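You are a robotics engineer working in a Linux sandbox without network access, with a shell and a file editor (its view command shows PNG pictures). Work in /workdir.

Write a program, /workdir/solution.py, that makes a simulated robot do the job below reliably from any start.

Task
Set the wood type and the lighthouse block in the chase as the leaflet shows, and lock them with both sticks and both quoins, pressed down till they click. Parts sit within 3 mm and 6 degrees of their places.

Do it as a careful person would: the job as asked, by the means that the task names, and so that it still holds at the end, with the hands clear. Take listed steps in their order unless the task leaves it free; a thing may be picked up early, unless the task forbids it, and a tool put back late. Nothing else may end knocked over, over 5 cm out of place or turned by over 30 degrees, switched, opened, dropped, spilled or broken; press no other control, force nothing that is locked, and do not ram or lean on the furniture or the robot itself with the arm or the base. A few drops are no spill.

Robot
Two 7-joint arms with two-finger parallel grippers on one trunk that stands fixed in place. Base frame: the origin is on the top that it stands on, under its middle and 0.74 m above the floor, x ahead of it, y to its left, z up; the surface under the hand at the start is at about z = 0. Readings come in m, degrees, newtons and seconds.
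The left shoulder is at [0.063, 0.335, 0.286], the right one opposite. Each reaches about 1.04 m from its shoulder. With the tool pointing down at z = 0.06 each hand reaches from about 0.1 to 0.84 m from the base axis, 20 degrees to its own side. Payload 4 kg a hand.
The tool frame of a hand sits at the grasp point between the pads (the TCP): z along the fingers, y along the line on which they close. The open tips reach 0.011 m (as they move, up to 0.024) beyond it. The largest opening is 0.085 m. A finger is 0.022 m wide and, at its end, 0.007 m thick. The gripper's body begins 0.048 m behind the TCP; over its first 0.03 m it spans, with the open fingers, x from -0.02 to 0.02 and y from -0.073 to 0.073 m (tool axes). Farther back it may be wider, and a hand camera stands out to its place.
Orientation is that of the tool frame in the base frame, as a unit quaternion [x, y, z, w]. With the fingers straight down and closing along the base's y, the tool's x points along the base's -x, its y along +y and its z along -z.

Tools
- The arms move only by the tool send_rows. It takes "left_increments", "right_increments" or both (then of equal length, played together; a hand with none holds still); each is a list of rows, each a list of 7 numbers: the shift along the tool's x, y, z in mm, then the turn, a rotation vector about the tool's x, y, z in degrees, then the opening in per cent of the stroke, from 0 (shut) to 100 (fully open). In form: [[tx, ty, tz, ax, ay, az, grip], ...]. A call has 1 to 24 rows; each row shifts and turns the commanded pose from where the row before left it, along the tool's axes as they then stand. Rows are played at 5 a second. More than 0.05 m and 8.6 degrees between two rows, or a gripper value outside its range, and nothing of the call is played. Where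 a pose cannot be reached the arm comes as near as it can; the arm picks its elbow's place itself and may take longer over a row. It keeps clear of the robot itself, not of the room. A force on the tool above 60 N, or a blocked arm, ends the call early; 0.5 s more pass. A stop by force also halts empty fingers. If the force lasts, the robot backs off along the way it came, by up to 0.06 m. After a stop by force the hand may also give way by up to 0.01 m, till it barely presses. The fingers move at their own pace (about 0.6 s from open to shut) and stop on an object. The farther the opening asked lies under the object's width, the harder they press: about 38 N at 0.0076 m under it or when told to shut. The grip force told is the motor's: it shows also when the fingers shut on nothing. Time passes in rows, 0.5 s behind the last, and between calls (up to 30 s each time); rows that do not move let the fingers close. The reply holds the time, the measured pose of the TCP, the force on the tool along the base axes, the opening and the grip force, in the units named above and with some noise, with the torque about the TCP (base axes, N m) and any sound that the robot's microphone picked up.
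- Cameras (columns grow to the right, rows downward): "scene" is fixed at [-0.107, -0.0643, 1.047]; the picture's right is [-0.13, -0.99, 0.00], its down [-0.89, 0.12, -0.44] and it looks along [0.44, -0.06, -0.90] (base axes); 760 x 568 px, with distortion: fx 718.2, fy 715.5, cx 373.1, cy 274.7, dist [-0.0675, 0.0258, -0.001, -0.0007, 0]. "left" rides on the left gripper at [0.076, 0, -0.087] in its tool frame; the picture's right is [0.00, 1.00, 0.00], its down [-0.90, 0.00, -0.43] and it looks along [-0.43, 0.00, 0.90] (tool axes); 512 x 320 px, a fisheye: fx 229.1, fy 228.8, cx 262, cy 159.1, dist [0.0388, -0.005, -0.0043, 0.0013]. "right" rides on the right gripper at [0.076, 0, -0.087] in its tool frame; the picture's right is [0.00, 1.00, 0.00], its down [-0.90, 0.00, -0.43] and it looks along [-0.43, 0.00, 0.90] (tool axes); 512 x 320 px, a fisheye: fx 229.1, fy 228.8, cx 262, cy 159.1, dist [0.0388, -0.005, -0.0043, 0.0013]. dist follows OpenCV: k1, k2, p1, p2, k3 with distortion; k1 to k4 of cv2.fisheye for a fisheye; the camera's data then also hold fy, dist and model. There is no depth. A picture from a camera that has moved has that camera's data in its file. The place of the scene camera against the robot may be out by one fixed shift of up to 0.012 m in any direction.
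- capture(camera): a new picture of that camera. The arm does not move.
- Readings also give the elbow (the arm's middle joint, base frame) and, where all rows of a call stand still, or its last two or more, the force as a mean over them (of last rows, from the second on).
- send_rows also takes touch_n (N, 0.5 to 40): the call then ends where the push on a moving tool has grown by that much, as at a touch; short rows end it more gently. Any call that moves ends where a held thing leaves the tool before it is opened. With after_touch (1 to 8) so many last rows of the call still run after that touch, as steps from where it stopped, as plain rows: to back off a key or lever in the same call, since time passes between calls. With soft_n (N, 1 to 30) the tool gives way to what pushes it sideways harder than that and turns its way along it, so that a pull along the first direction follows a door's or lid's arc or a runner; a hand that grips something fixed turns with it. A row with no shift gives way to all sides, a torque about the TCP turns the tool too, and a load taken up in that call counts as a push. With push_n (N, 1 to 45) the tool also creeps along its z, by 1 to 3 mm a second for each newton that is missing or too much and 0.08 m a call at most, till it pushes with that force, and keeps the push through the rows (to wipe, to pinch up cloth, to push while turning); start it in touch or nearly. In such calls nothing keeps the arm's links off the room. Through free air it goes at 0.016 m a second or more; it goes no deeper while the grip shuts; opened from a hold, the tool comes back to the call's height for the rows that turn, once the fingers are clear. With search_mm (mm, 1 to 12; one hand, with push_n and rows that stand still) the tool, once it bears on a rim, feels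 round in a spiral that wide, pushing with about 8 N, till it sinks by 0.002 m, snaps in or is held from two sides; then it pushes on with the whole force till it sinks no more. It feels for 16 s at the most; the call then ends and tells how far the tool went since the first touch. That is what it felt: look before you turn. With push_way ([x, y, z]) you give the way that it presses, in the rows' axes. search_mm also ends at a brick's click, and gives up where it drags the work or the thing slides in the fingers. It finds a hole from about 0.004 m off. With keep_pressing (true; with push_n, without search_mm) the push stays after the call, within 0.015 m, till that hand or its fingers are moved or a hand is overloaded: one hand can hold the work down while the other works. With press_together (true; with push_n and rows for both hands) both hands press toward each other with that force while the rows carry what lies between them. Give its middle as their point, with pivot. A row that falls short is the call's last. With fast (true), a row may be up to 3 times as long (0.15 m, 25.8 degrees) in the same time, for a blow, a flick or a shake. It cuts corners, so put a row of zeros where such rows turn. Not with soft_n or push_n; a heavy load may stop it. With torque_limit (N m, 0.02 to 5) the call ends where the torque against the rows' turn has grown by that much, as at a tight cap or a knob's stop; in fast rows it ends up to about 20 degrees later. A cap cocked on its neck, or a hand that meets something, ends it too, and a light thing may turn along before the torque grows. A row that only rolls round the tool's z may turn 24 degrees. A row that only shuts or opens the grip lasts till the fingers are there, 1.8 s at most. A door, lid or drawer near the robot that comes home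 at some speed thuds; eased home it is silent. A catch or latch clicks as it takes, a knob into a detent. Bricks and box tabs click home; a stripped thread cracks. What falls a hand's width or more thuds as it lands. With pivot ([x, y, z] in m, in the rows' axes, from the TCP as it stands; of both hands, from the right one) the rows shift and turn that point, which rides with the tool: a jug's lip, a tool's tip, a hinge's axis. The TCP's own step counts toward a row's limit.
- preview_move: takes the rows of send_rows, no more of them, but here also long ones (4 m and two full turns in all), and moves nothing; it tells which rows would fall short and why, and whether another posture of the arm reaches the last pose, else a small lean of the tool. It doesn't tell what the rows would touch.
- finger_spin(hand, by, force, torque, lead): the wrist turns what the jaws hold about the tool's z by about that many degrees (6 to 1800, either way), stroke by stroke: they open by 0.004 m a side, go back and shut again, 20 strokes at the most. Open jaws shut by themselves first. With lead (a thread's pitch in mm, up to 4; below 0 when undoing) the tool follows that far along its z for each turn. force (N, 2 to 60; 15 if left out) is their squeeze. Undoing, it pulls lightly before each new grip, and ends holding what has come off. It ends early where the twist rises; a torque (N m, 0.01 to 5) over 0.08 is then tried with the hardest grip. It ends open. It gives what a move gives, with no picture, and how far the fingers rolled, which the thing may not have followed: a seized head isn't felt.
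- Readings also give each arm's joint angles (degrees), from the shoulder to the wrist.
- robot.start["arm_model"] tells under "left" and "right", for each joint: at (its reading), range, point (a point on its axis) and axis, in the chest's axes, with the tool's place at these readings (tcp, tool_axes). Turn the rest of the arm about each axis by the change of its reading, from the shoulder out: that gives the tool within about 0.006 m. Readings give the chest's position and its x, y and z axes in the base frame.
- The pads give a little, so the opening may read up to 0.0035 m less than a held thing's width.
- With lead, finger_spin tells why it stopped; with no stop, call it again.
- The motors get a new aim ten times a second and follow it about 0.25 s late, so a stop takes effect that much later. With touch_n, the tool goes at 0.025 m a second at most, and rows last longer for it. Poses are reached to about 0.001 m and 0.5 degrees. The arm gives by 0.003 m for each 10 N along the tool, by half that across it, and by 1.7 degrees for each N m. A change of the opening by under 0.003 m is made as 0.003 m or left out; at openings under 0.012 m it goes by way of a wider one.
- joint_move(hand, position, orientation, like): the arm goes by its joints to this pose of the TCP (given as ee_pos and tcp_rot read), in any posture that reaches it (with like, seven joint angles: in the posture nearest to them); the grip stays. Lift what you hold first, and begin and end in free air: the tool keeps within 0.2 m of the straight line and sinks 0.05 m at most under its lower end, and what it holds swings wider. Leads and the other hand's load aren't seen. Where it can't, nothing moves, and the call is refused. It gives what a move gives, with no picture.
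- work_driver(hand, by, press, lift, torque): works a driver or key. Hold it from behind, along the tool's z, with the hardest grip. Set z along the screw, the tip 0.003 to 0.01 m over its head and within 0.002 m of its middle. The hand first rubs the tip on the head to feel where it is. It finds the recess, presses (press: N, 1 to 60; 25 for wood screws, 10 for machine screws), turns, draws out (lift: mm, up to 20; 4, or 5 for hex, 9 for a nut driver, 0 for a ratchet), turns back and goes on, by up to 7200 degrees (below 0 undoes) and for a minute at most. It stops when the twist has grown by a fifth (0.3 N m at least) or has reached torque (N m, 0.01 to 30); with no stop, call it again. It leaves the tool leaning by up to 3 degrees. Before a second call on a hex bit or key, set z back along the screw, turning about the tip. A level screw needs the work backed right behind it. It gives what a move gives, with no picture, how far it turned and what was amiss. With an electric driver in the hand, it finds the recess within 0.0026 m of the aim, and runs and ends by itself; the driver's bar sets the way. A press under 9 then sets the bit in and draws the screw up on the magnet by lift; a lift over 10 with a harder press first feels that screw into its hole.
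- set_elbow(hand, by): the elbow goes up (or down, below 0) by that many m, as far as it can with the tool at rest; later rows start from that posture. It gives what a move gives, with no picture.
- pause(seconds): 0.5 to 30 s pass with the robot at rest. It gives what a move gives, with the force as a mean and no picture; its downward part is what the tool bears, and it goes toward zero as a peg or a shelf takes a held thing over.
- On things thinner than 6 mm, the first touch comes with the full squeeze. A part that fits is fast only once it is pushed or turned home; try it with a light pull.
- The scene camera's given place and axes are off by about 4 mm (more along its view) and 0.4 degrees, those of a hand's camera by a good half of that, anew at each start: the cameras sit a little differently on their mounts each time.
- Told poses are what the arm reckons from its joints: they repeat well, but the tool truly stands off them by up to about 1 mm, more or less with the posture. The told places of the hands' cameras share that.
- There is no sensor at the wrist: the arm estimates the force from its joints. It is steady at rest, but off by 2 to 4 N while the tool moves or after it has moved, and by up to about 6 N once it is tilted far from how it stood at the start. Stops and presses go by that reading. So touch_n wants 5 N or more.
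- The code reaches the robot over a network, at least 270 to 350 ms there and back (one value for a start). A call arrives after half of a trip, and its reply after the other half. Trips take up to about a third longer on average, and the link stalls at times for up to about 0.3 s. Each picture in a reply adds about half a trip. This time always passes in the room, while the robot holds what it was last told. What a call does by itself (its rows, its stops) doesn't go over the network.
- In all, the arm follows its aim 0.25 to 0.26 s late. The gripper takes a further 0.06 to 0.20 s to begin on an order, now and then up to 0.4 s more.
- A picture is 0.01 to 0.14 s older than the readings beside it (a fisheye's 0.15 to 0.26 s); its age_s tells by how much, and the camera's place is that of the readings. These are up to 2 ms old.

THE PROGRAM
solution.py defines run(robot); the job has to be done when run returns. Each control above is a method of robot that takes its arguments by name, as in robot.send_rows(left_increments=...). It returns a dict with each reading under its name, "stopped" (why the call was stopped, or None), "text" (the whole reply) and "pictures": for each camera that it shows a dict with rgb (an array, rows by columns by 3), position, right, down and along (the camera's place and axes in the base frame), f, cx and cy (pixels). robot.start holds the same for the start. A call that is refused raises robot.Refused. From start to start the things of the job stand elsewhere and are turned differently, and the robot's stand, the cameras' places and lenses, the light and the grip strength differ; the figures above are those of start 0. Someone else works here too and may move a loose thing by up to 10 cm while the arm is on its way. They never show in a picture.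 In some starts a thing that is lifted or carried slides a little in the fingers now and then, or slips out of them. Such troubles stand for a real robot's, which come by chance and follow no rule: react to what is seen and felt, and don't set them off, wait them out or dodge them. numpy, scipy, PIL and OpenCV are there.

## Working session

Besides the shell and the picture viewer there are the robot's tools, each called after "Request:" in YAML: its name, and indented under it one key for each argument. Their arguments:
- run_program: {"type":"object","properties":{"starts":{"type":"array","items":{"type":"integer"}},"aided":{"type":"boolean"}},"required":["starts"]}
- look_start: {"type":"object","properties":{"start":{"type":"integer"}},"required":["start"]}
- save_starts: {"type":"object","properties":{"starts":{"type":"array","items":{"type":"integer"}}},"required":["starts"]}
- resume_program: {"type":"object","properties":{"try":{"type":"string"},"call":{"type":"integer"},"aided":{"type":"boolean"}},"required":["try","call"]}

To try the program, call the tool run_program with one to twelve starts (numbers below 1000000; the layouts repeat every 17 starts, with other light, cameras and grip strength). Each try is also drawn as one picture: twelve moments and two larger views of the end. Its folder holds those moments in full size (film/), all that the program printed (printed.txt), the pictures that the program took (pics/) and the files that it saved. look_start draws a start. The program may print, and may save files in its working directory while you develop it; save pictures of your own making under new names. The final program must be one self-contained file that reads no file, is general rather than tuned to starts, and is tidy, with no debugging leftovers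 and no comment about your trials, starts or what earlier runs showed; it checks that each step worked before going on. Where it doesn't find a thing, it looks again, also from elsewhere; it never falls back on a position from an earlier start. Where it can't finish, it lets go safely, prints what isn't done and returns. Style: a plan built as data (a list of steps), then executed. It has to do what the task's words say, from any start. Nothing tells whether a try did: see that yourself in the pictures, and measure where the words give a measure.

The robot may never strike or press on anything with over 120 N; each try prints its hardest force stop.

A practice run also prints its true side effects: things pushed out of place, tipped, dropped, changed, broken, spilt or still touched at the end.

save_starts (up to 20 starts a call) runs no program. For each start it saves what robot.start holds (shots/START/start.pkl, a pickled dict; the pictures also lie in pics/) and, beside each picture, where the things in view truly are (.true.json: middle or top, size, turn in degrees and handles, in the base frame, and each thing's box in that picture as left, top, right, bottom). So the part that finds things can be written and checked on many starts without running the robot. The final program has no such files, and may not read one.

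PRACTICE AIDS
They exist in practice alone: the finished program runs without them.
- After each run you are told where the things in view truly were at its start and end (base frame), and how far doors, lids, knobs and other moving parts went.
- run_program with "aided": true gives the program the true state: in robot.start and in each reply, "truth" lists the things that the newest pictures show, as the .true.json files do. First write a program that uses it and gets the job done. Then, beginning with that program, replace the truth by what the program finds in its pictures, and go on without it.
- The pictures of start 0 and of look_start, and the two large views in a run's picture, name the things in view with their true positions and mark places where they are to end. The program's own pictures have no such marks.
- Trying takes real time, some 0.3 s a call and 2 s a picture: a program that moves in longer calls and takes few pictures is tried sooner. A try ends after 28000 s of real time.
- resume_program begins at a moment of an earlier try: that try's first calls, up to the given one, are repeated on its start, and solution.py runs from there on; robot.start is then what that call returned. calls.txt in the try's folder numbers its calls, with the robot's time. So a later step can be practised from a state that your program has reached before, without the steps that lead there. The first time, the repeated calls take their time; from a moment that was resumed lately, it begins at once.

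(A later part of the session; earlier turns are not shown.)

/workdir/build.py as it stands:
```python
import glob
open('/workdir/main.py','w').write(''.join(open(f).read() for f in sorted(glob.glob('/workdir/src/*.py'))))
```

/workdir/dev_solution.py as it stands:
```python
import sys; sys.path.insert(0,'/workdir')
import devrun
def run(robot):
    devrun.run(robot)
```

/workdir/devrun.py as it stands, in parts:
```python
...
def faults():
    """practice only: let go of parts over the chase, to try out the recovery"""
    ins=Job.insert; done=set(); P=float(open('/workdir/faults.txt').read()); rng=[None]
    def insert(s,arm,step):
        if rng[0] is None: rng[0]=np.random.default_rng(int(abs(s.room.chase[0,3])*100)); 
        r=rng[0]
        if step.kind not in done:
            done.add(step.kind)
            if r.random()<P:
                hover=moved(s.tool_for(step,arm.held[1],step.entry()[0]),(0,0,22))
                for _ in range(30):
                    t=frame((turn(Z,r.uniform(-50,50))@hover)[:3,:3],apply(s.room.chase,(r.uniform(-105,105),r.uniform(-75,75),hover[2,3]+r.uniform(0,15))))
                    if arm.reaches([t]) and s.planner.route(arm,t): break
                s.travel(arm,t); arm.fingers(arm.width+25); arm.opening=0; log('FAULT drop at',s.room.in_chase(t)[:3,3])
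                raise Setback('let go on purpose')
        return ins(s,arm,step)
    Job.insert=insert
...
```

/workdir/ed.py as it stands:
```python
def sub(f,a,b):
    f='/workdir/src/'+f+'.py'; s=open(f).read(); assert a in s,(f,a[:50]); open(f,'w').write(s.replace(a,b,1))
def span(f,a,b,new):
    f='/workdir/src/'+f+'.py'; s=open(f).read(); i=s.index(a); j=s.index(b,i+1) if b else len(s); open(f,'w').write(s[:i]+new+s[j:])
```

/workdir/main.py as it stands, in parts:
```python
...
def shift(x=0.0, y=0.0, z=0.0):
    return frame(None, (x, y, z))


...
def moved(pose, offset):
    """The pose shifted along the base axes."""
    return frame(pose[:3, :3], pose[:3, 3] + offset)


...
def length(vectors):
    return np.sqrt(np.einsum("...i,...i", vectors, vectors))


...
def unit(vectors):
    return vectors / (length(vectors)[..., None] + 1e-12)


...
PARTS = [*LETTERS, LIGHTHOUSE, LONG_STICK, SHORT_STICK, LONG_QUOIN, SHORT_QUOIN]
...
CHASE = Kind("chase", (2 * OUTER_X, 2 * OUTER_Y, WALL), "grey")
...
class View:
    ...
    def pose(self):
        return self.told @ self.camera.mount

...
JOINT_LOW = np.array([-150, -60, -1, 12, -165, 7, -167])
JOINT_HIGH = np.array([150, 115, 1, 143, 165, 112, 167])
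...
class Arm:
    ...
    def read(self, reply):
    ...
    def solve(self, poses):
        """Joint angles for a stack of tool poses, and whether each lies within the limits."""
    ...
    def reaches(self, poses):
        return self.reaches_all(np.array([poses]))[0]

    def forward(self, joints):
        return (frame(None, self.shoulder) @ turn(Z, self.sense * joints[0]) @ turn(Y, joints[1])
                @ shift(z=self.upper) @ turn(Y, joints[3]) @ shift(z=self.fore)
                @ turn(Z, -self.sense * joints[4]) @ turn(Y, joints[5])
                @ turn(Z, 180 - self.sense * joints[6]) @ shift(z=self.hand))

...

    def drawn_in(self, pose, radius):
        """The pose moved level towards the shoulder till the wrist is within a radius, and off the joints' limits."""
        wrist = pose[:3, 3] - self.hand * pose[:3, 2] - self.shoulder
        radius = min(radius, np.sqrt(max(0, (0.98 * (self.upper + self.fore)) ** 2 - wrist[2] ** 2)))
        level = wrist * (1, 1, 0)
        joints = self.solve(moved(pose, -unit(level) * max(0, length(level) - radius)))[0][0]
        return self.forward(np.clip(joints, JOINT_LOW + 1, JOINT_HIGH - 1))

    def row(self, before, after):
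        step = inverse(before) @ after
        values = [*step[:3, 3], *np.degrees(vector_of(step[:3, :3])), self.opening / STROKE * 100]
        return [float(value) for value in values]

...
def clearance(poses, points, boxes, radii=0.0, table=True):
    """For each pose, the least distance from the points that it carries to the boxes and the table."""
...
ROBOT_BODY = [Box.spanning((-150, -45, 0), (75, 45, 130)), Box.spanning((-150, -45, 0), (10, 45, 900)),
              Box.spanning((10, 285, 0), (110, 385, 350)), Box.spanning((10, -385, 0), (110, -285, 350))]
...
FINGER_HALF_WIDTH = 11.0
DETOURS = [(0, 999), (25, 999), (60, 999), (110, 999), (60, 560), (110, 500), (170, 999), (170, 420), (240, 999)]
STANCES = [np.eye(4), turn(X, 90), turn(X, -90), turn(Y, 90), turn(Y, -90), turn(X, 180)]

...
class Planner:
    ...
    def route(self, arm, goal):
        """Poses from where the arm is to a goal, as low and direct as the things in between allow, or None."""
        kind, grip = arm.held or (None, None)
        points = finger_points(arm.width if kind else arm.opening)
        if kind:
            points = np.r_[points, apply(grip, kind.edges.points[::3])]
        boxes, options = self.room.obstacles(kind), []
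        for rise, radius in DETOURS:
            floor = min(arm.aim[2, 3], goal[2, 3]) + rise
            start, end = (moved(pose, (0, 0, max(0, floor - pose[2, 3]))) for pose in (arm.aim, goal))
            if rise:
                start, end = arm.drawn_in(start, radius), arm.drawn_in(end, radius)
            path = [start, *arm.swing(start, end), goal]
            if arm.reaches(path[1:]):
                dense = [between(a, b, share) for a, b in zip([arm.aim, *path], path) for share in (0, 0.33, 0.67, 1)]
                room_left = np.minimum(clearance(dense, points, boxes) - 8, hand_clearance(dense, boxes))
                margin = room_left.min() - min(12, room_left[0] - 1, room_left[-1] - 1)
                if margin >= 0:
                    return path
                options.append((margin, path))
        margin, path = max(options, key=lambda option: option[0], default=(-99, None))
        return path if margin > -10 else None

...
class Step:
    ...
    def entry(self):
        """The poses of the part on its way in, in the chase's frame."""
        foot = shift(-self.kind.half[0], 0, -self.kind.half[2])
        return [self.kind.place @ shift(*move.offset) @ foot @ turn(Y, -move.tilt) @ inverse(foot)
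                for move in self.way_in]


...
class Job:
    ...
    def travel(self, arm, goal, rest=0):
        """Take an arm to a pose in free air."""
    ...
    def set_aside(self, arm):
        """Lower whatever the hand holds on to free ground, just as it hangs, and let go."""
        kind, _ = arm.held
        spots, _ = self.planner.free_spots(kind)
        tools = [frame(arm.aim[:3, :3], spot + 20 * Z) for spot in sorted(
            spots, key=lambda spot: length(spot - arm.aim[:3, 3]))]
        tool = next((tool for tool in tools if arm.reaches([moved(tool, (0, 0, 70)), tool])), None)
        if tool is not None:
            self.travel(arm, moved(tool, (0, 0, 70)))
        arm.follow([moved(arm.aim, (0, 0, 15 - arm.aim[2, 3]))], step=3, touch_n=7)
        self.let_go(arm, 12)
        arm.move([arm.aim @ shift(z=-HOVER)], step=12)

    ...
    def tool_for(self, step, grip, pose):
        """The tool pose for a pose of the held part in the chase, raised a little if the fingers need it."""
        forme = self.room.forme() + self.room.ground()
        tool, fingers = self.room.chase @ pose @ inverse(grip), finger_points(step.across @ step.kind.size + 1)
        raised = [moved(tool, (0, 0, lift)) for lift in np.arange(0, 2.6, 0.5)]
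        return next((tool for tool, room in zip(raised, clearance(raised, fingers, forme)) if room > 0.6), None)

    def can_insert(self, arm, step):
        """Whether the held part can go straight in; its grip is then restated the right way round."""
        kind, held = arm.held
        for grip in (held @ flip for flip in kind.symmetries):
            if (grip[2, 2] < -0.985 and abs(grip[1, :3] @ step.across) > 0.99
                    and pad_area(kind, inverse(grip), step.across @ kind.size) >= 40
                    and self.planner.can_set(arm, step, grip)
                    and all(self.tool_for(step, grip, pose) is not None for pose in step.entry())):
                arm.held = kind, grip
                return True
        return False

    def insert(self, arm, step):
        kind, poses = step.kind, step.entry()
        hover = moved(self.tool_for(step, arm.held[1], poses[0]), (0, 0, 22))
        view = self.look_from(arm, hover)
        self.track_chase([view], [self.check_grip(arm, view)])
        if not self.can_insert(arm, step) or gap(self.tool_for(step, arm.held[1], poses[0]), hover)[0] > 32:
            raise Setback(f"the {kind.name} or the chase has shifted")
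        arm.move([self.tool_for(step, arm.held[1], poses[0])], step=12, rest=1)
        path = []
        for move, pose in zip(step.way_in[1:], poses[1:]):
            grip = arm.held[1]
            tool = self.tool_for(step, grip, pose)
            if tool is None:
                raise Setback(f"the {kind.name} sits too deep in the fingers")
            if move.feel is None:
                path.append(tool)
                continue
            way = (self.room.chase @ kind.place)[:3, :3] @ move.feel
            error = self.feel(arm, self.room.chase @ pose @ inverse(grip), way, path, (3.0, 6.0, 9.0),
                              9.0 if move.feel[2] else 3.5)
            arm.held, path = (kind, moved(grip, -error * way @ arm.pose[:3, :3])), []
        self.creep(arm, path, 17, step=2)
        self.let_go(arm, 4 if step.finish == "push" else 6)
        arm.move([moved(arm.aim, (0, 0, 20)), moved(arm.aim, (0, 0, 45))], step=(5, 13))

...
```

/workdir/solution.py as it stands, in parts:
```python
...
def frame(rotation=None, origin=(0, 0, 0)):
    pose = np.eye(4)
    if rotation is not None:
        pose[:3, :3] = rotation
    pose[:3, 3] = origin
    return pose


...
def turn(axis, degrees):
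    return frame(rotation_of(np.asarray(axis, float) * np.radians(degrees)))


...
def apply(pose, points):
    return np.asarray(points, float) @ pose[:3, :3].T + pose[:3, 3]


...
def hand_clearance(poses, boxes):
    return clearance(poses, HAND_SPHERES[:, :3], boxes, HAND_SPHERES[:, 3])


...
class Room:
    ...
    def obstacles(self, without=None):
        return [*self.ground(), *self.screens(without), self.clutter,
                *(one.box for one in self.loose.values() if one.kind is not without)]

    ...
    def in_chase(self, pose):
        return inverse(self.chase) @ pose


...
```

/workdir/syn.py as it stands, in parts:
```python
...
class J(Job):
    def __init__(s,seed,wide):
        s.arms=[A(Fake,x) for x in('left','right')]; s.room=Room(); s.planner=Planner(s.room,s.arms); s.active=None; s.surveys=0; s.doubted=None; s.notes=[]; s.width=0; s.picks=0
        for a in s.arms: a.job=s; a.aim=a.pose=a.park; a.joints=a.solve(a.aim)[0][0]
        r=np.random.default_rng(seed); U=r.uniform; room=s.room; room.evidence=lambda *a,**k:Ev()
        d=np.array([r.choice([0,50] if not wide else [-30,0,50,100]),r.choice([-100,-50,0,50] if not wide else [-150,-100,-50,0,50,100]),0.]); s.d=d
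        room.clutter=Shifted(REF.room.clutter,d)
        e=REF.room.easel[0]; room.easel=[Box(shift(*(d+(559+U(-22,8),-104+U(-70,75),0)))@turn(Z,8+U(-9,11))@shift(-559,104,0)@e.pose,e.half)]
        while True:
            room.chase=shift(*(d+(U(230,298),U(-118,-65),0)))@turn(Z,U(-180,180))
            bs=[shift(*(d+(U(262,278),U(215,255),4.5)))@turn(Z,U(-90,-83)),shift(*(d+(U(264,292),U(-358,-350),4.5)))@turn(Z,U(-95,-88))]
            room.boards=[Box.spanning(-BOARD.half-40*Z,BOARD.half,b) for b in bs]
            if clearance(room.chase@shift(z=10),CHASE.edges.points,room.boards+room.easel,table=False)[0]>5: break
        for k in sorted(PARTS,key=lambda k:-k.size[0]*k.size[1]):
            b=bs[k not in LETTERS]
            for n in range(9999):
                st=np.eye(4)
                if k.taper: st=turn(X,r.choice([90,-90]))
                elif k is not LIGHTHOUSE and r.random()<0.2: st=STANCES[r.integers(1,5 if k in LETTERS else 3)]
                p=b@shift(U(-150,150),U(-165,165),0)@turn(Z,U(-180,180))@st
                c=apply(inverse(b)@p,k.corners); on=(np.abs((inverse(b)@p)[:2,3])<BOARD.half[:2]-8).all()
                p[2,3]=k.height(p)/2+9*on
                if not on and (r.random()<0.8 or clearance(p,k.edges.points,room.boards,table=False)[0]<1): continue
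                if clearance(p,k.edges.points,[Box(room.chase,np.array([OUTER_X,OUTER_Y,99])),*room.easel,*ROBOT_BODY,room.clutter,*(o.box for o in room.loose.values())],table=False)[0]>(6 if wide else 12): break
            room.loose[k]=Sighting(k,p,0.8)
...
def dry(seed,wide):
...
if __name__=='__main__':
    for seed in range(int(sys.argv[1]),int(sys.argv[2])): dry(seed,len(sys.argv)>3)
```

View /workdir/v/a.png

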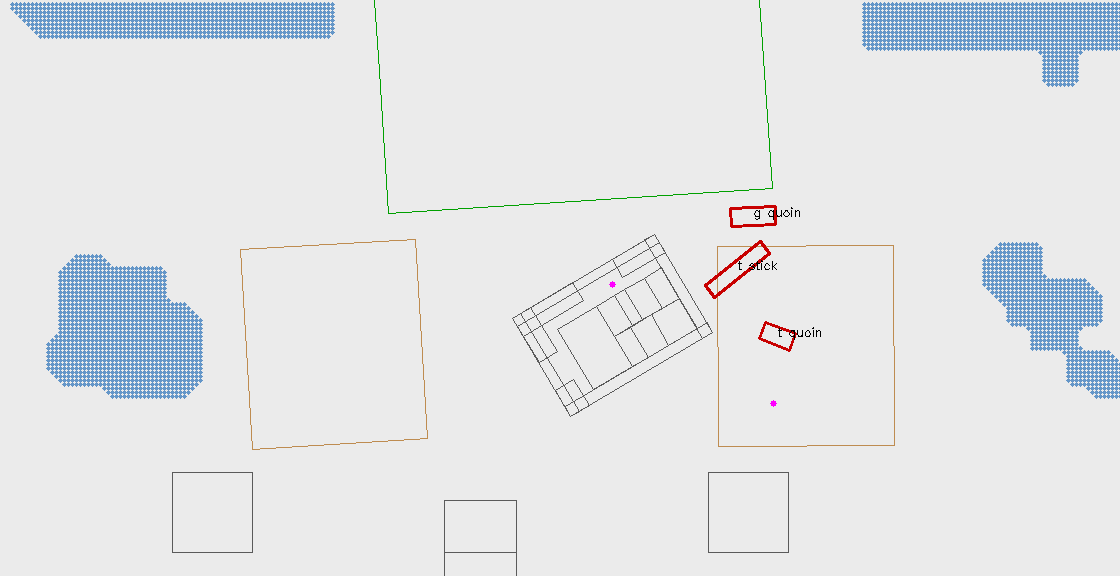

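```bash
cd /workdir && python - <<'E'
from ed import *
span('d_arm','    def drawn_in(','    def row(','''    def stand_off(self, pose, floor, ahead, radius):
        """The pose raised to a height, taken ahead to some x and drawn in to a radius, as far as the joints allow."""
        out = moved(pose, np.maximum(0, (ahead - pose[0, 3], 0, floor - pose[2, 3])))
        wrist = out[:3, 3] - self.hand * out[:3, 2] - self.shoulder
        radius = min(radius, np.sqrt(max(0, (0.98 * (self.upper + self.fore)) ** 2 - wrist[2] ** 2)))
        level = wrist * (1, 1, 0)
        joints, _ = self.solve([pose, moved(out, -unit(level) * max(0, length(level) - radius))])
        return self.forward(np.clip(np.unwrap(joints, period=360, axis=0)[1], JOINT_LOW + 1, JOINT_HIGH - 1))

''')
sub('f_plan','''DETOURS = [(0, 999), (25, 999), (60, 999), (110, 999), (60, 560), (110, 500), (170, 999), (170, 420), (240, 999)]
''','''# Ways round things: the rise, the least x and the greatest radius at the two ends of a route.
DETOURS = [(0, 0, 999), (25, 0, 999), (60, 0, 999), (110, 0, 999), (60, 0, 560), (110, 0, 500), (25, 290, 999),
           (170, 0, 999), (170, 0, 420), (110, 290, 600), (240, 0, 999)]
''')
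span('f_plan','        for rise, radius in DETOURS:','            path = [start','''        for rise, *bounds in DETOURS:
            floor = min(arm.aim[2, 3], goal[2, 3]) + rise
            start, end = (arm.stand_off(pose, floor, *bounds) if rise else pose for pose in (arm.aim, goal))
''')
sub('h_job','''                    and all(self.tool_for(step, grip, pose) is not None for pose in step.entry())):
''','''                    and all(self.tool_for(step, grip, pose) is not None for pose in step.entry())
                    and self.planner.route(arm, self.hover_for(step, grip))):
''')
sub('h_job','''    def can_insert(''','''    def hover_for(self, step, grip):
        return moved(self.tool_for(step, grip, step.entry()[0]), (0, 0, 22))

    def can_insert(''')
sub('h_job','hover = moved(self.tool_for(step, arm.held[1], poses[0]), (0, 0, 22))','hover = self.hover_for(step, arm.held[1])')
sub('h_job','''        tool = next((tool for tool in tools if arm.reaches([moved(tool, (0, 0, 70)), tool])), None)
        if tool is not None:
            self.travel(arm, moved(tool, (0, 0, 70)))
''','''        aboves = (moved(tool, (0, 0, 70)) for tool in tools if arm.reaches([moved(tool, (0, 0, 70)), tool]))
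        above = next((above for above in aboves if self.planner.route(arm, above)), None)
        if above is not None:
            self.travel(arm, above)
''')
s=open('syn.py').read()
s=s.replace('''        for k in sorted(PARTS''','''        for n in range(200*(wide==2)):
            a=U(0,7); c=moved(room.chase,U(50,100)*np.array([np.cos(a),np.sin(a),0]))
            if clearance(c@shift(z=10),CHASE.edges.points,room.boards+room.easel+ROBOT_BODY,table=False)[0]>5: room.chase=c; break
        wide=wide==1
        for k in sorted(PARTS''').replace("r.choice([0,50] if not wide","r.choice([0,50] if wide!=1").replace("50] if not wide else [-150","50] if wide!=1 else [-150").replace("dry(seed,len(sys.argv)>3)","dry(seed,int(sys.argv[3]))")
open('syn.py','w').write(s)
E
python build.py; export OMP_NUM_THREADS=1 OPENBLAS_NUM_THREADS=1; (python -c "
from syn import *
for s,w in((38,0),(109,1),(120,1)): dry(s,w)
for s in range(42,100): dry(s,0)" > syn_a.log 2>&1 &) ; timeout 570 python syn.py 200 300 2 > syn_b.log 2>&1; head -3 syn_a.log;  for f in syn_a.log syn_b.log; do echo $f $(grep -c OK $f) of $(wc -l < $f); grep -v '\[\]$' $f | cut -c1-330; done
```

```text
38 OK [  0. -50.] [ 293. -166.] 121 picks 19 30s []
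109 OK [50.  0.] [ 321. -108.] -125 picks 20 28s []
120 OK [  0. 100.] [269.  12.] 16 picks 19 30s []
syn_a.log 29 of 29
syn_b.log 28 of 29
213 FAIL at lighthouse block [0. 0.] [200. -43.] 125 picks 13 28s ['Setback: no hand reaches into the chase there. x18']
```

```bash
cd /workdir; python - <<'E'
s=open('devrun.py').read()
s=s.replace("P=float(open('/workdir/faults.txt').read())","P,mode=map(float,open('/workdir/faults.txt').read().split())")
s=s.replace("""                    if arm.reaches([t]) and""","""                    if mode:
                        u=r.random(); room=s.room; others=list(room.loose.values())
                        if u<0.4 and room.boards:
                            b=room.boards[r.integers(len(room.boards))]; q=r.uniform(-1,1,2); q[r.integers(2)]=r.choice([-1,1]); p=apply(b.pose,(*(q*b.half[:2]),0))
                        elif u<0.7 and others: p=others[r.integers(len(others))].centre+r.uniform(-25,25,3)
                        elif u<0.85: q=r.uniform(-1,1,2); q[r.integers(2)]=r.choice([-1,1]); p=apply(room.chase,(*(q*(112,80)),0))
                        else: p=room.chase[:3,3]+(r.uniform(100,170),r.uniform(-150,150),0)
                        t=frame((turn(Z,r.uniform(-180,180))@turn(X,r.uniform(-25,25))@turn(Y,r.uniform(-35,35))@hover)[:3,:3],(p[0],p[1],r.uniform(70,100)))
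                        if p[0]<150 or hand_clearance(t,room.obstacles())[0]<15 or clearance(t,apply(arm.held[1],step.kind.edges.points),room.obstacles())[0]<10 or not arm.reaches([t,moved(t,(0,0,30))]): continue
                    if arm.reaches([t]) and""").replace("range(30):","range(200):").replace("s.room.in_chase(t)[:3,3])","t[:3,3].round() if mode else s.room.in_chase(t)[:3,3])")
open('devrun.py','w').write(s)
E
echo "0.5 1" > faults.txt; sleep 420; for f in syn_a.log syn_b.log; do echo $f $(grep -c OK $f) of $(wc -l < $f); grep -v '\[\]$' $f | cut -c1-330; done; pkill -f "from syn"; cp dev_solution.py solution.py; python -c "import ast;ast.parse(open('devrun.py').read())"
```

```text
syn_a.log 61 of 61
syn_b.log 28 of 29
213 FAIL at lighthouse block [0. 0.] [200. -43.] 125 picks 13 28s ['Setback: no hand reaches into the chase there. x18']
```

Request:
run_program:
  starts: [68,71,73,76,78,80,82,83,84,87]
  aided: true

```text
start 68: the program ran to its end; ended at 1650 s after 606 calls; force stops 0; side effects: none; picture: runs/019_start68/film.png
truly, at the start (base frame, m): iron chase middle [0.345, -0.117, 0.01], turned -105.0 degrees; letter w block middle [0.284, 0.27, 0.021], turned -59.0 degrees; letter o block middle [0.388, 0.138, 0.021], turned -91.0 degrees; letter l block middle [0.443, 0.176, 0.021], turned 26.0 degrees; letter e block middle [0.471, 0.269, 0.012], turned 67.0 degrees; letter d block middle [0.35, 0.288, 0.021], turned 153.0 degrees; letter i block middle [0.206, 0.164, 0.021], turned -169.0 degrees; letter t block middle [0.258, 0.127, 0.021], turned -75.0 degrees; lighthouse block middle [0.4, -0.338, 0.021], turned 90.0 degrees; short stick middle [0.417, -0.507, 0.019], turned 118.0 degrees; long stick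 middle [0.286, -0.496, 0.019], turned -38.0 degrees; short quoin middle [0.43, -0.416, 0.016], turned -101.0 degrees; long quoin middle [0.297, -0.321, 0.016], turned -104.0 degrees; forme leaflet middle [0.588, -0.147, 0.133], turned -89.0 degrees; furniture board middle [0.34, -0.4, 0.005], turned -90.0 degrees; type board middle [0.322, 0.185, 0.005], turned -85.0 degrees
truly, at the end (base frame, m): iron chase middle [0.345, -0.117, 0.01], turned -105.0 degrees; letter w block middle [0.397, -0.06, 0.018], turned -105.0 degrees; letter o block middle [0.388, -0.095, 0.018], turned 75.0 degrees; letter l block middle [0.381, -0.12, 0.018], turned -105.0 degrees; letter e block middle [0.357, -0.041, 0.018], turned -105.0 degrees; letter d block middle [0.35, -0.066, 0.018], turned -105.0 degrees; letter i block middle [0.344, -0.087, 0.018], turned 75.0 degrees; letter t block middle [0.339, -0.107, 0.018], turned -105.0 degrees; lighthouse block middle [0.349, -0.152, 0.018], turned -105.0 degrees; short stick middle [0.34, -0.186, 0.016], turned -15.0 degrees; long stick middle [0.31, -0.101, 0.016], turned 75.0 degrees; short quoin middle [0.336, -0.202, 0.017], turned -105.0 degrees; long quoin middle [0.297, -0.091, 0.017], turned -105.0 degrees; blue t-shirt middle [0.331, 0.438, 0.032], its own corners (two of the hem, then the upper outer ends) [[0.335, 0.359, 0.001], [0.327, 0.431, 0.001], [0.429, 0.487, 0.001], [0.254, 0.383, 0.001]], the middle of its top edge [0.353, 0.522, 0.005], 21% lying open; yellow cloth middle [0.327, -0.725, 0.021], its own corners [[0.269, -0.7, 0.001], [0.299, -0.81, 0.001], [0.358, -0.815, 0.001], [0.422, -0.613, 0.002]], 27% lying open; furniture board middle [0.34, -0.4, 0.005], turned -90.0 degrees
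The forme is set and locked.
calls 607 t 1880 cpu 197 MB 278

start 71: the program ran to its end; ended at 1784 s after 644 calls; force stops 0; side effects: none; picture: runs/019_start71/film.png
truly, at the start (base frame, m): iron chase middle [0.291, -0.076, 0.01], turned -173.0 degrees; letter w block middle [0.417, 0.202, 0.021], turned 65.0 degrees; letter o block middle [0.27, 0.394, 0.017], turned 63.0 degrees; letter l block middle [0.342, 0.374, 0.021], turned 79.0 degrees; letter e block middle [0.232, 0.309, 0.021], turned 135.0 degrees; letter d block middle [0.426, 0.392, 0.018], turned -133.0 degrees; letter i block middle [0.248, 0.163, 0.021], turned -69.0 degrees; letter t block middle [0.208, 0.243, 0.021], turned -168.0 degrees; lighthouse block middle [0.4, -0.238, 0.021], turned 90.0 degrees; short stick middle [0.487, -0.394, 0.007], turned -104.0 degrees; long stick middle [0.238, -0.221, 0.019], turned 165.0 degrees; short quoin middle [0.297, -0.418, 0.013], turned -90.0 degrees; long quoin middle [0.316, -0.339, 0.016], turned -67.0 degrees; furniture board middle [0.34, -0.3, 0.005], turned -90.0 degrees; forme leaflet middle [0.595, 0.004, 0.133], turned -93.0 degrees; type board middle [0.312, 0.268, 0.005], turned -89.0 degrees
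truly, at the end (base frame, m): iron chase middle [0.291, -0.076, 0.01], turned -173.0 degrees; letter w block middle [0.363, -0.103, 0.018], turned -173.0 degrees; letter o block middle [0.328, -0.107, 0.018], turned -173.0 degrees; letter l block middle [0.302, -0.11, 0.018], turned -173.0 degrees; letter e block middle [0.366, -0.059, 0.018], turned -173.0 degrees; letter d block middle [0.34, -0.062, 0.018], turned -173.0 degrees; letter i block middle [0.319, -0.064, 0.018], turned 7.0 degrees; letter t block middle [0.299, -0.066, 0.018], turned -173.0 degrees; lighthouse block middle [0.26, -0.093, 0.018], turned -173.0 degrees; short stick middle [0.225, -0.097, 0.016], turned -83.0 degrees; long stick middle [0.293, -0.037, 0.016], turned -174.0 degrees; short quoin middle [0.21, -0.099, 0.017], turned 6.0 degrees; long quoin middle [0.298, -0.022, 0.017], turned -173.0 degrees; blue t-shirt middle [0.331, 0.538, 0.032], its own corners (two of the hem, then the upper outer ends) [[0.335, 0.459, 0.001], [0.327, 0.531, 0.001], [0.429, 0.587, 0.001], [0.254, 0.483, 0.001]], the middle of its top edge [0.353, 0.622, 0.005], 21% lying open; yellow cloth middle [0.327, -0.625, 0.021], its own corners [[0.269, -0.6, 0.001], [0.299, -0.71, 0.001], [0.358, -0.715, 0.001], [0.422, -0.513, 0.002]], 27% lying open; furniture board middle [0.34, -0.3, 0.005], turned -90.0 degrees
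The forme is set and locked.
calls 645 t 1880 cpu 128 MB 270

start 73: the program ran to its end; ended at 1225 s after 350 calls; force stops 0; side effects: none; picture: runs/019_start73/film.png
truly, at the start (base frame, m): iron chase middle [0.245, -0.197, 0.01], turned 12.0 degrees; letter w block middle [0.408, 0.152, 0.02], turned 37.0 degrees; letter o block middle [0.212, 0.249, 0.021], turned 121.0 degrees; letter l block middle [0.316, 0.208, 0.021], turned -95.0 degrees; letter e block middle [0.177, 0.059, 0.021], turned 145.0 degrees; letter d block middle [0.333, 0.159, 0.021], turned 2.0 degrees; letter i block middle [0.124, 0.239, 0.007], turned 153.0 degrees; letter t block middle [0.163, 0.172, 0.021], turned -116.0 degrees; lighthouse block middle [0.35, -0.388, 0.021], turned 90.0 degrees; short stick middle [0.142, -0.429, 0.007], turned -80.0 degrees; long stick middle [0.417, -0.472, 0.018], turned -27.0 degrees; short quoin middle [0.224, -0.506, 0.016], turned -21.0 degrees; long quoin middle [0.242, -0.362, 0.016], turned 128.0 degrees; forme leaflet middle [0.532, -0.165, 0.133], turned -90.0 degrees; furniture board middle [0.29, -0.45, 0.005], turned -90.0 degrees; type board middle [0.278, 0.145, 0.005], turned -88.0 degrees
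truly, at the end (base frame, m): iron chase middle [0.245, -0.197, 0.01], turned 12.0 degrees; letter w block middle [0.171, -0.177, 0.018], turned 12.0 degrees; letter o block middle [0.084, 0.008, 0.012], turned -140.0 degrees; letter l block middle [0.316, 0.208, 0.021], turned -95.0 degrees; letter e block middle [0.177, 0.06, 0.021], turned 145.0 degrees; letter d block middle [0.333, 0.159, 0.021], turned 2.0 degrees; letter i block middle [0.124, 0.239, 0.007], turned 153.0 degrees; letter t block middle [0.163, 0.172, 0.021], turned -116.0 degrees; lighthouse block middle [0.35, -0.388, 0.021], turned 90.0 degrees; short stick middle [0.142, -0.429, 0.007], turned -80.0 degrees; long stick middle [0.417, -0.472, 0.018], turned -27.0 degrees; short quoin middle [0.224, -0.506, 0.016], turned -21.0 degrees; long quoin middle [0.242, -0.362, 0.016], turned 128.0 degrees; furniture board middle [0.29, -0.45, 0.005], turned -90.0 degrees; blue t-shirt middle [0.281, 0.388, 0.032], its own corners (two of the hem, then the upper outer ends) [[0.285, 0.309, 0.001], [0.277, 0.381, 0.001], [0.379, 0.437, 0.001], [0.204, 0.333, 0.001]], the middle of its top edge [0.303, 0.472, 0.005], 21% lying open; yellow cloth middle [0.277, -0.775, 0.021], its own corners [[0.219, -0.75, 0.001], [0.249, -0.86, 0.001], [0.308, -0.865, 0.001], [0.372, -0.663, 0.002]], 27% lying open
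Not done: letter O, letter L, letter E, letter D, 
calls 351 t 1476 cpu 291 MB 283

start 76: the program ran to its end; ended at 1904 s after 704 calls; force stops 0; side effects: none; picture: runs/019_start76/film.png
truly, at the start (base frame, m): iron chase middle [0.249, -0.078, 0.01], turned -39.0 degrees; letter w block middle [0.384, 0.192, 0.021], turned 73.0 degrees; letter o block middle [0.151, 0.317, 0.021], turned -169.0 degrees; letter l block middle [0.306, 0.171, 0.021], turned -84.0 degrees; letter e block middle [0.248, 0.162, 0.021], turned 22.0 degrees; letter d block middle [0.224, 0.234, 0.021], turned -167.0 degrees; letter i block middle [0.257, 0.321, 0.021], turned -130.0 degrees; letter t block middle [0.163, 0.203, 0.021], turned 67.0 degrees; lighthouse block middle [0.342, -0.274, 0.021], turned 43.0 degrees; short stick middle [0.395, -0.414, 0.019], turned -124.0 degrees; long stick middle [0.197, -0.354, 0.019], turned -92.0 degrees; short quoin middle [0.258, -0.448, 0.016], turned -57.0 degrees; long quoin middle [0.243, -0.32, 0.016], turned -69.0 degrees; forme leaflet middle [0.548, -0.169, 0.133], turned -88.0 degrees; furniture board middle [0.287, -0.358, 0.005], turned -92.0 degrees
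truly, at the end (base frame, m): iron chase middle [0.249, -0.078, 0.01], turned -39.0 degrees; letter w block middle [0.218, -0.007, 0.018], turned -39.0 degrees; letter o block middle [0.246, -0.029, 0.018], turned 141.0 degrees; letter l block middle [0.266, -0.046, 0.018], turned -39.0 degrees; letter e block middle [0.184, -0.036, 0.018], turned -39.0 degrees; letter d block middle [0.204, -0.053, 0.018], turned -39.0 degrees; letter i block middle [0.221, -0.066, 0.018], turned 141.0 degrees; letter t block middle [0.237, -0.079, 0.018], turned -39.0 degrees; lighthouse block middle [0.283, -0.088, 0.018], turned -39.0 degrees; short stick middle [0.31, -0.111, 0.016], turned 51.0 degrees; long stick middle [0.22, -0.103, 0.016], turned 140.0 degrees; short quoin middle [0.322, -0.12, 0.017], turned -39.0 degrees; long quoin middle [0.205, -0.11, 0.017], turned -39.0 degrees; blue t-shirt middle [0.281, 0.488, 0.032], its own corners (two of the hem, then the upper outer ends) [[0.285, 0.409, 0.001], [0.277, 0.481, 0.001], [0.379, 0.537, 0.001], [0.204, 0.433, 0.001]], the middle of its top edge [0.303, 0.572, 0.005], 21% lying open; yellow cloth middle [0.277, -0.675, 0.021], its own corners [[0.219, -0.65, 0.001], [0.249, -0.76, 0.001], [0.308, -0.765, 0.001], [0.372, -0.563, 0.002]], 27% lying open; furniture board middle [0.287, -0.358, 0.005], turned -92.0 degrees
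The forme is set and locked.
calls 705 t 1942 cpu 109 MB 262

start 78: the program ran to its end; ended at 1492 s after 549 calls; force stops 0; side effects: none; picture: runs/019_start78/film.png
truly, at the start (base frame, m): iron chase middle [0.304, -0.136, 0.01], turned 180.0 degrees; letter w block middle [0.447, 0.153, 0.018], turned 36.0 degrees; letter o block middle [0.248, 0.243, 0.021], turned -1.0 degrees; letter l block middle [0.281, 0.146, 0.021], turned -72.0 degrees; letter e block middle [0.281, 0.194, 0.021], turned -85.0 degrees; letter d block middle [0.358, 0.154, 0.021], turned 14.0 degrees; letter i block middle [0.207, 0.292, 0.021], turned -172.0 degrees; letter t block middle [0.315, 0.291, 0.021], turned 167.0 degrees; lighthouse block middle [0.4, -0.338, 0.021], turned 90.0 degrees; short stick middle [0.392, -0.446, 0.019], turned -159.0 degrees; long stick middle [0.243, -0.358, 0.019], turned -105.0 degrees; short quoin middle [0.372, -0.509, 0.016], turned -95.0 degrees; long quoin middle [0.325, -0.381, 0.016], turned 90.0 degrees; forme leaflet middle [0.608, -0.102, 0.133], turned -92.0 degrees; furniture board middle [0.34, -0.4, 0.005], turned -90.0 degrees; yellow cloth middle [0.327, -0.725, 0.021], its own corners [[0.269, -0.7, 0.001], [0.299, -0.81, 0.001], [0.358, -0.815, 0.001], [0.422, -0.612, 0.002]], 27% lying open
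truly, at the end (base frame, m): iron chase middle [0.304, -0.136, 0.01], turned 180.0 degrees; letter w block middle [0.372, -0.172, 0.018], turned 180.0 degrees; letter o block middle [0.337, -0.172, 0.018], turned 0.0 degrees; letter l block middle [0.31, -0.171, 0.018], turned 180.0 degrees; letter e block middle [0.381, -0.128, 0.018], turned 180.0 degrees; letter d block middle [0.354, -0.128, 0.018], turned 179.0 degrees; letter i block middle [0.333, -0.128, 0.018], turned -1.0 degrees; letter t block middle [0.312, -0.127, 0.018], turned 179.0 degrees; lighthouse block middle [0.271, -0.149, 0.018], turned 180.0 degrees; short stick middle [0.236, -0.149, 0.016], turned -90.0 degrees; long stick middle [0.31, -0.098, 0.016], turned 179.0 degrees; short quoin middle [0.22, -0.149, 0.017], turned -180.0 degrees; long quoin middle [0.317, -0.083, 0.017], turned 179.0 degrees; blue t-shirt middle [0.331, 0.438, 0.032], its own corners (two of the hem, then the upper outer ends) [[0.335, 0.359, 0.001], [0.327, 0.431, 0.001], [0.429, 0.487, 0.001], [0.254, 0.383, 0.001]], the middle of its top edge [0.353, 0.522, 0.005], 21% lying open; yellow cloth middle [0.327, -0.725, 0.021], its own corners [[0.269, -0.7, 0.001], [0.299, -0.81, 0.001], [0.358, -0.815, 0.001], [0.422, -0.612, 0.002]], 27% lying open; furniture board middle [0.34, -0.4, 0.005], turned -90.0 degrees
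The forme is set and locked.
calls 550 t 1567 cpu 113 MB 259

start 80: the program ran to its end; ended at 1776 s after 611 calls; force stops 0; side effects: none; picture: runs/019_start80/film.png
truly, at the start (base frame, m): iron chase middle [0.265, -0.11, 0.01], turned -5.0 degrees; letter w block middle [0.279, 0.267, 0.021], turned 178.0 degrees; letter o block middle [0.247, 0.19, 0.021], turned -178.0 degrees; letter l block middle [0.217, 0.134, 0.021], turned -104.0 degrees; letter e block middle [0.172, 0.302, 0.021], turned 120.0 degrees; letter d block middle [0.383, 0.334, 0.021], turned 175.0 degrees; letter i block middle [0.389, 0.171, 0.021], turned -16.0 degrees; letter t block middle [0.131, 0.193, 0.016], turned 8.0 degrees; lighthouse block middle [0.358, -0.271, 0.021], turned -179.0 degrees; short stick middle [0.424, -0.478, 0.007], turned -128.0 degrees; long stick middle [0.206, -0.29, 0.019], turned 91.0 degrees; short quoin middle [0.371, -0.369, 0.016], turned 98.0 degrees; long quoin middle [0.256, -0.272, 0.016], turned 134.0 degrees; forme leaflet middle [0.562, -0.036, 0.133], turned -80.0 degrees; furniture board middle [0.29, -0.35, 0.005], turned -90.0 degrees; type board middle [0.27, 0.23, 0.005], turned -90.0 degrees
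truly, at the end (base frame, m): iron chase middle [0.265, -0.11, 0.01], turned -5.0 degrees; letter w block middle [0.2, -0.068, 0.018], turned -5.0 degrees; letter o block middle [0.236, -0.071, 0.018], turned -5.0 degrees; letter l block middle [0.262, -0.074, 0.018], turned -5.0 degrees; letter e block middle [0.188, -0.111, 0.018], turned -5.0 degrees; letter d block middle [0.214, -0.113, 0.018], turned -6.0 degrees; letter i block middle [0.235, -0.115, 0.018], turned -6.0 degrees; letter t block middle [0.256, -0.117, 0.018], turned -6.0 degrees; lighthouse block middle [0.299, -0.1, 0.018], turned -6.0 degrees; short stick middle [0.334, -0.103, 0.016], turned -96.0 degrees; long stick middle [0.255, -0.147, 0.016], turned -6.0 degrees; short quoin middle [0.35, -0.104, 0.017], turned 175.0 degrees; long quoin middle [0.247, -0.161, 0.017], turned -5.0 degrees; blue t-shirt middle [0.281, 0.488, 0.032], its own corners (two of the hem, then the upper outer ends) [[0.285, 0.409, 0.001], [0.277, 0.481, 0.001], [0.379, 0.537, 0.001], [0.204, 0.433, 0.001]], the middle of its top edge [0.303, 0.572, 0.005], 21% lying open; yellow cloth middle [0.277, -0.675, 0.021], its own corners [[0.219, -0.65, 0.001], [0.249, -0.76, 0.001], [0.308, -0.765, 0.001], [0.372, -0.563, 0.002]], 27% lying open; furniture board middle [0.29, -0.35, 0.005], turned -90.0 degrees
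The forme is set and locked.
calls 612 t 2028 cpu 203 MB 259

start 82: the program ran to its end; ended at 1506 s after 562 calls; force stops 0; side effects: none; picture: runs/019_start82/film.png
truly, at the start (base frame, m): iron chase middle [0.234, -0.072, 0.01], turned 65.0 degrees; letter w block middle [0.406, 0.253, 0.018], turned 54.0 degrees; letter o block middle [0.168, 0.259, 0.021], turned 86.0 degrees; letter l block middle [0.33, 0.258, 0.021], turned 38.0 degrees; letter e block middle [0.377, 0.32, 0.021], turned 135.0 degrees; letter d block middle [0.181, 0.13, 0.021], turned 24.0 degrees; letter i block middle [0.351, 0.161, 0.021], turned -90.0 degrees; letter t block middle [0.252, 0.244, 0.021], turned 13.0 degrees; lighthouse block middle [0.329, -0.266, 0.021], turned 127.0 degrees; short stick middle [0.359, -0.415, 0.019], turned -36.0 degrees; long stick middle [0.2, -0.35, 0.019], turned -90.0 degrees; short quoin middle [0.247, -0.435, 0.016], turned -127.0 degrees; long quoin middle [0.262, -0.375, 0.016], turned -173.0 degrees; forme leaflet middle [0.56, -0.062, 0.133], turned -97.0 degrees; furniture board middle [0.29, -0.35, 0.005], turned -90.0 degrees; type board middle [0.268, 0.233, 0.005], turned -90.0 degrees
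truly, at the end (base frame, m): iron chase middle [0.234, -0.072, 0.01], turned 65.0 degrees; letter w block middle [0.173, -0.119, 0.018], turned 65.0 degrees; letter o block middle [0.188, -0.087, 0.018], turned 65.0 degrees; letter l block middle [0.199, -0.063, 0.018], turned 65.0 degrees; letter e block middle [0.21, -0.145, 0.018], turned 65.0 degrees; letter d block middle [0.221, -0.121, 0.018], turned 65.0 degrees; letter i block middle [0.23, -0.102, 0.018], turned -115.0 degrees; letter t block middle [0.238, -0.083, 0.018], turned 65.0 degrees; lighthouse block middle [0.236, -0.036, 0.018], turned 65.0 degrees; short stick middle [0.251, -0.004, 0.016], turned -25.0 degrees; long stick middle [0.266, -0.094, 0.016], turned -115.0 degrees; short quoin middle [0.073, -0.028, 0.007], turned 130.0 degrees; long quoin middle [0.277, -0.106, 0.017], turned -115.0 degrees; blue t-shirt middle [0.281, 0.488, 0.032], its own corners (two of the hem, then the upper outer ends) [[0.285, 0.409, 0.001], [0.277, 0.481, 0.001], [0.379, 0.537, 0.001], [0.204, 0.433, 0.001]], the middle of its top edge [0.303, 0.572, 0.005], 21% lying open; yellow cloth middle [0.277, -0.675, 0.021], its own corners [[0.219, -0.65, 0.001], [0.249, -0.76, 0.001], [0.308, -0.765, 0.001], [0.372, -0.562, 0.002]], 27% lying open; furniture board middle [0.29, -0.35, 0.005], turned -90.0 degrees
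Not done: short quoin.
calls 563 t 1660 cpu 105 MB 262

start 83: the program ran to its end; ended at 1948 s after 705 calls; force stops 0; side effects: none; picture: runs/019_start83/film.png
truly, at the start (base frame, m): iron chase middle [0.319, -0.189, 0.01], turned -129.0 degrees; letter w block middle [0.404, 0.237, 0.021], turned 72.0 degrees; letter o block middle [0.442, 0.082, 0.021], turned -61.0 degrees; letter l block middle [0.237, 0.242, 0.021], turned 145.0 degrees; letter e block middle [0.214, 0.001, 0.012], turned -98.0 degrees; letter d block middle [0.186, 0.133, 0.017], turned 55.0 degrees; letter i block middle [0.348, 0.151, 0.021], turned 130.0 degrees; letter t block middle [0.261, 0.152, 0.021], turned -166.0 degrees; lighthouse block middle [0.412, -0.407, 0.021], turned 131.0 degrees; short stick middle [0.443, -0.577, 0.007], turned 2.0 degrees; long stick middle [0.255, -0.523, 0.019], turned 62.0 degrees; short quoin middle [0.351, -0.573, 0.013], turned -73.0 degrees; long quoin middle [0.319, -0.359, 0.016], turned 83.0 degrees; type board middle [0.325, 0.152, 0.005], turned -83.0 degrees; furniture board middle [0.34, -0.45, 0.005], turned -90.0 degrees; forme leaflet middle [0.613, -0.18, 0.133], turned -86.0 degrees
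truly, at the end (base frame, m): iron chase middle [0.32, -0.189, 0.01], turned -129.0 degrees; letter w block middle [0.39, -0.159, 0.018], turned -129.0 degrees; letter o block middle [0.368, -0.186, 0.018], turned 51.0 degrees; letter l block middle [0.351, -0.206, 0.018], turned -129.0 degrees; letter e block middle [0.361, -0.124, 0.018], turned -129.0 degrees; letter d block middle [0.345, -0.145, 0.018], turned -129.0 degrees; letter i block middle [0.331, -0.161, 0.018], turned -129.0 degrees; letter t block middle [0.318, -0.177, 0.018], turned -129.0 degrees; lighthouse block middle [0.309, -0.223, 0.018], turned -129.0 degrees; short stick middle [0.287, -0.25, 0.016], turned -39.0 degrees; long stick middle [0.294, -0.16, 0.016], turned -130.0 degrees; short quoin middle [0.277, -0.263, 0.017], turned -129.0 degrees; long quoin middle [0.287, -0.146, 0.017], turned -129.0 degrees; furniture board middle [0.34, -0.45, 0.005], turned -90.0 degrees; yellow cloth middle [0.327, -0.775, 0.021], its own corners [[0.269, -0.75, 0.001], [0.299, -0.86, 0.001], [0.358, -0.865, 0.001], [0.422, -0.662, 0.002]], 27% lying open; blue t-shirt middle [0.331, 0.388, 0.032], its own corners (two of the hem, then the upper outer ends) [[0.335, 0.309, 0.001], [0.327, 0.381, 0.001], [0.429, 0.437, 0.001], [0.254, 0.333, 0.001]], the middle of its top edge [0.353, 0.472, 0.005], 21% lying open
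The forme is set and locked.
calls 706 t 2166 cpu 154 MB 286

start 84: the program ran to its end; ended at 1709 s after 628 calls; force stops 0; side effects: none; picture: runs/019_start84/film.png
truly, at the start (base frame, m): iron chase middle [0.236, -0.074, 0.01], turned -8.0 degrees; letter w block middle [0.387, 0.249, 0.021], turned 165.0 degrees; letter o block middle [0.207, 0.233, 0.021], turned -165.0 degrees; letter l block middle [0.342, 0.17, 0.021], turned -54.0 degrees; letter e block middle [0.155, 0.352, 0.016], turned -56.0 degrees; letter d block middle [0.265, 0.324, 0.021], turned 173.0 degrees; letter i block middle [0.228, 0.116, 0.021], turned 5.0 degrees; letter t block middle [0.153, 0.16, 0.021], turned 44.0 degrees; lighthouse block middle [0.303, -0.378, 0.021], turned -83.0 degrees; short stick middle [0.406, -0.378, 0.019], turned 136.0 degrees; long stick middle [0.202, -0.244, 0.018], turned -156.0 degrees; short quoin middle [0.271, -0.451, 0.016], turned 88.0 degrees; long quoin middle [0.354, -0.192, 0.007], turned 172.0 degrees; forme leaflet middle [0.555, -0.101, 0.133], turned -81.0 degrees; type board middle [0.275, 0.228, 0.005], turned -87.0 degrees; furniture board middle [0.286, -0.355, 0.005], turned -89.0 degrees
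truly, at the end (base frame, m): iron chase middle [0.236, -0.074, 0.01], turned -8.0 degrees; letter w block middle [0.173, -0.029, 0.018], turned -8.0 degrees; letter o block middle [0.208, -0.034, 0.018], turned 172.0 degrees; letter l block middle [0.234, -0.038, 0.018], turned -8.0 degrees; letter e block middle [0.159, -0.072, 0.018], turned -8.0 degrees; letter d block middle [0.185, -0.075, 0.018], turned -8.0 degrees; letter i block middle [0.206, -0.078, 0.018], turned -8.0 degrees; letter t block middle [0.227, -0.081, 0.018], turned -8.0 degrees; lighthouse block middle [0.271, -0.065, 0.018], turned -8.0 degrees; short stick middle [0.305, -0.07, 0.016], turned 82.0 degrees; long stick middle [0.225, -0.111, 0.016], turned 172.0 degrees; short quoin middle [0.321, -0.072, 0.017], turned -8.0 degrees; long quoin middle [0.216, -0.124, 0.017], turned 172.0 degrees; blue t-shirt middle [0.281, 0.488, 0.032], its own corners (two of the hem, then the upper outer ends) [[0.285, 0.409, 0.001], [0.277, 0.481, 0.001], [0.379, 0.537, 0.001], [0.204, 0.433, 0.001]], the middle of its top edge [0.303, 0.572, 0.005], 21% lying open; yellow cloth middle [0.277, -0.675, 0.021], its own corners [[0.219, -0.65, 0.001], [0.249, -0.76, 0.001], [0.308, -0.765, 0.001], [0.372, -0.563, 0.002]], 27% lying open; furniture board middle [0.286, -0.355, 0.005], turned -89.0 degrees
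The forme is set and locked.
calls 629 t 1896 cpu 123 MB 268

start 87: the program ran to its end; ended at 2020 s after 721 calls; force stops 0; side effects: none; picture: runs/019_start87/film.png
truly, at the start (base frame, m): iron chase middle [0.292, -0.065, 0.01], turned -15.0 degrees; letter w block middle [0.197, 0.273, 0.021], turned -125.0 degrees; letter o block middle [0.234, 0.368, 0.021], turned -44.0 degrees; letter l block middle [0.357, 0.171, 0.021], turned 179.0 degrees; letter e block middle [0.284, 0.262, 0.021], turned -62.0 degrees; letter d block middle [0.186, 0.189, 0.019], turned 121.0 degrees; letter i block middle [0.456, 0.224, 0.018], turned -53.0 degrees; letter t block middle [0.277, 0.201, 0.021], turned -54.0 degrees; lighthouse block middle [0.403, -0.275, 0.021], turned 69.0 degrees; short stick middle [0.409, -0.381, 0.019], turned 119.0 degrees; long stick middle [0.236, -0.276, 0.019], turned -76.0 degrees; short quoin middle [0.336, -0.387, 0.016], turned 22.0 degrees; long quoin middle [0.313, -0.314, 0.016], turned 82.0 degrees; forme leaflet middle [0.604, -0.022, 0.133], turned -89.0 degrees; type board middle [0.32, 0.28, 0.005], turned -90.0 degrees; furniture board middle [0.34, -0.3, 0.005], turned -90.0 degrees
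truly, at the end (base frame, m): iron chase middle [0.292, -0.065, 0.01], turned -15.0 degrees; letter w block middle [0.235, -0.013, 0.018], turned -15.0 degrees; letter o block middle [0.269, -0.023, 0.018], turned -15.0 degrees; letter l block middle [0.295, -0.029, 0.018], turned -15.0 degrees; letter e block middle [0.216, -0.054, 0.018], turned -15.0 degrees; letter d block middle [0.242, -0.061, 0.018], turned -15.0 degrees; letter i block middle [0.262, -0.066, 0.018], turned -15.0 degrees; letter t block middle [0.282, -0.072, 0.018], turned -15.0 degrees; lighthouse block middle [0.328, -0.061, 0.018], turned -15.0 degrees; short stick middle [0.362, -0.07, 0.016], turned 75.0 degrees; long stick middle [0.277, -0.1, 0.016], turned 165.0 degrees; short quoin middle [0.377, -0.073, 0.017], turned 165.0 degrees; long quoin middle [0.267, -0.113, 0.017], turned 165.0 degrees; blue t-shirt middle [0.331, 0.538, 0.032], its own corners (two of the hem, then the upper outer ends) [[0.335, 0.459, 0.001], [0.327, 0.531, 0.001], [0.429, 0.587, 0.001], [0.254, 0.483, 0.001]], the middle of its top edge [0.353, 0.622, 0.005], 21% lying open; yellow cloth middle [0.327, -0.625, 0.021], its own corners [[0.269, -0.6, 0.001], [0.299, -0.71, 0.001], [0.358, -0.715, 0.001], [0.422, -0.513, 0.002]], 27% lying open; furniture board middle [0.34, -0.3, 0.005], turned -90.0 degrees
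The forme is set and locked.
calls 722 t 2175 cpu 185 MB 281
```

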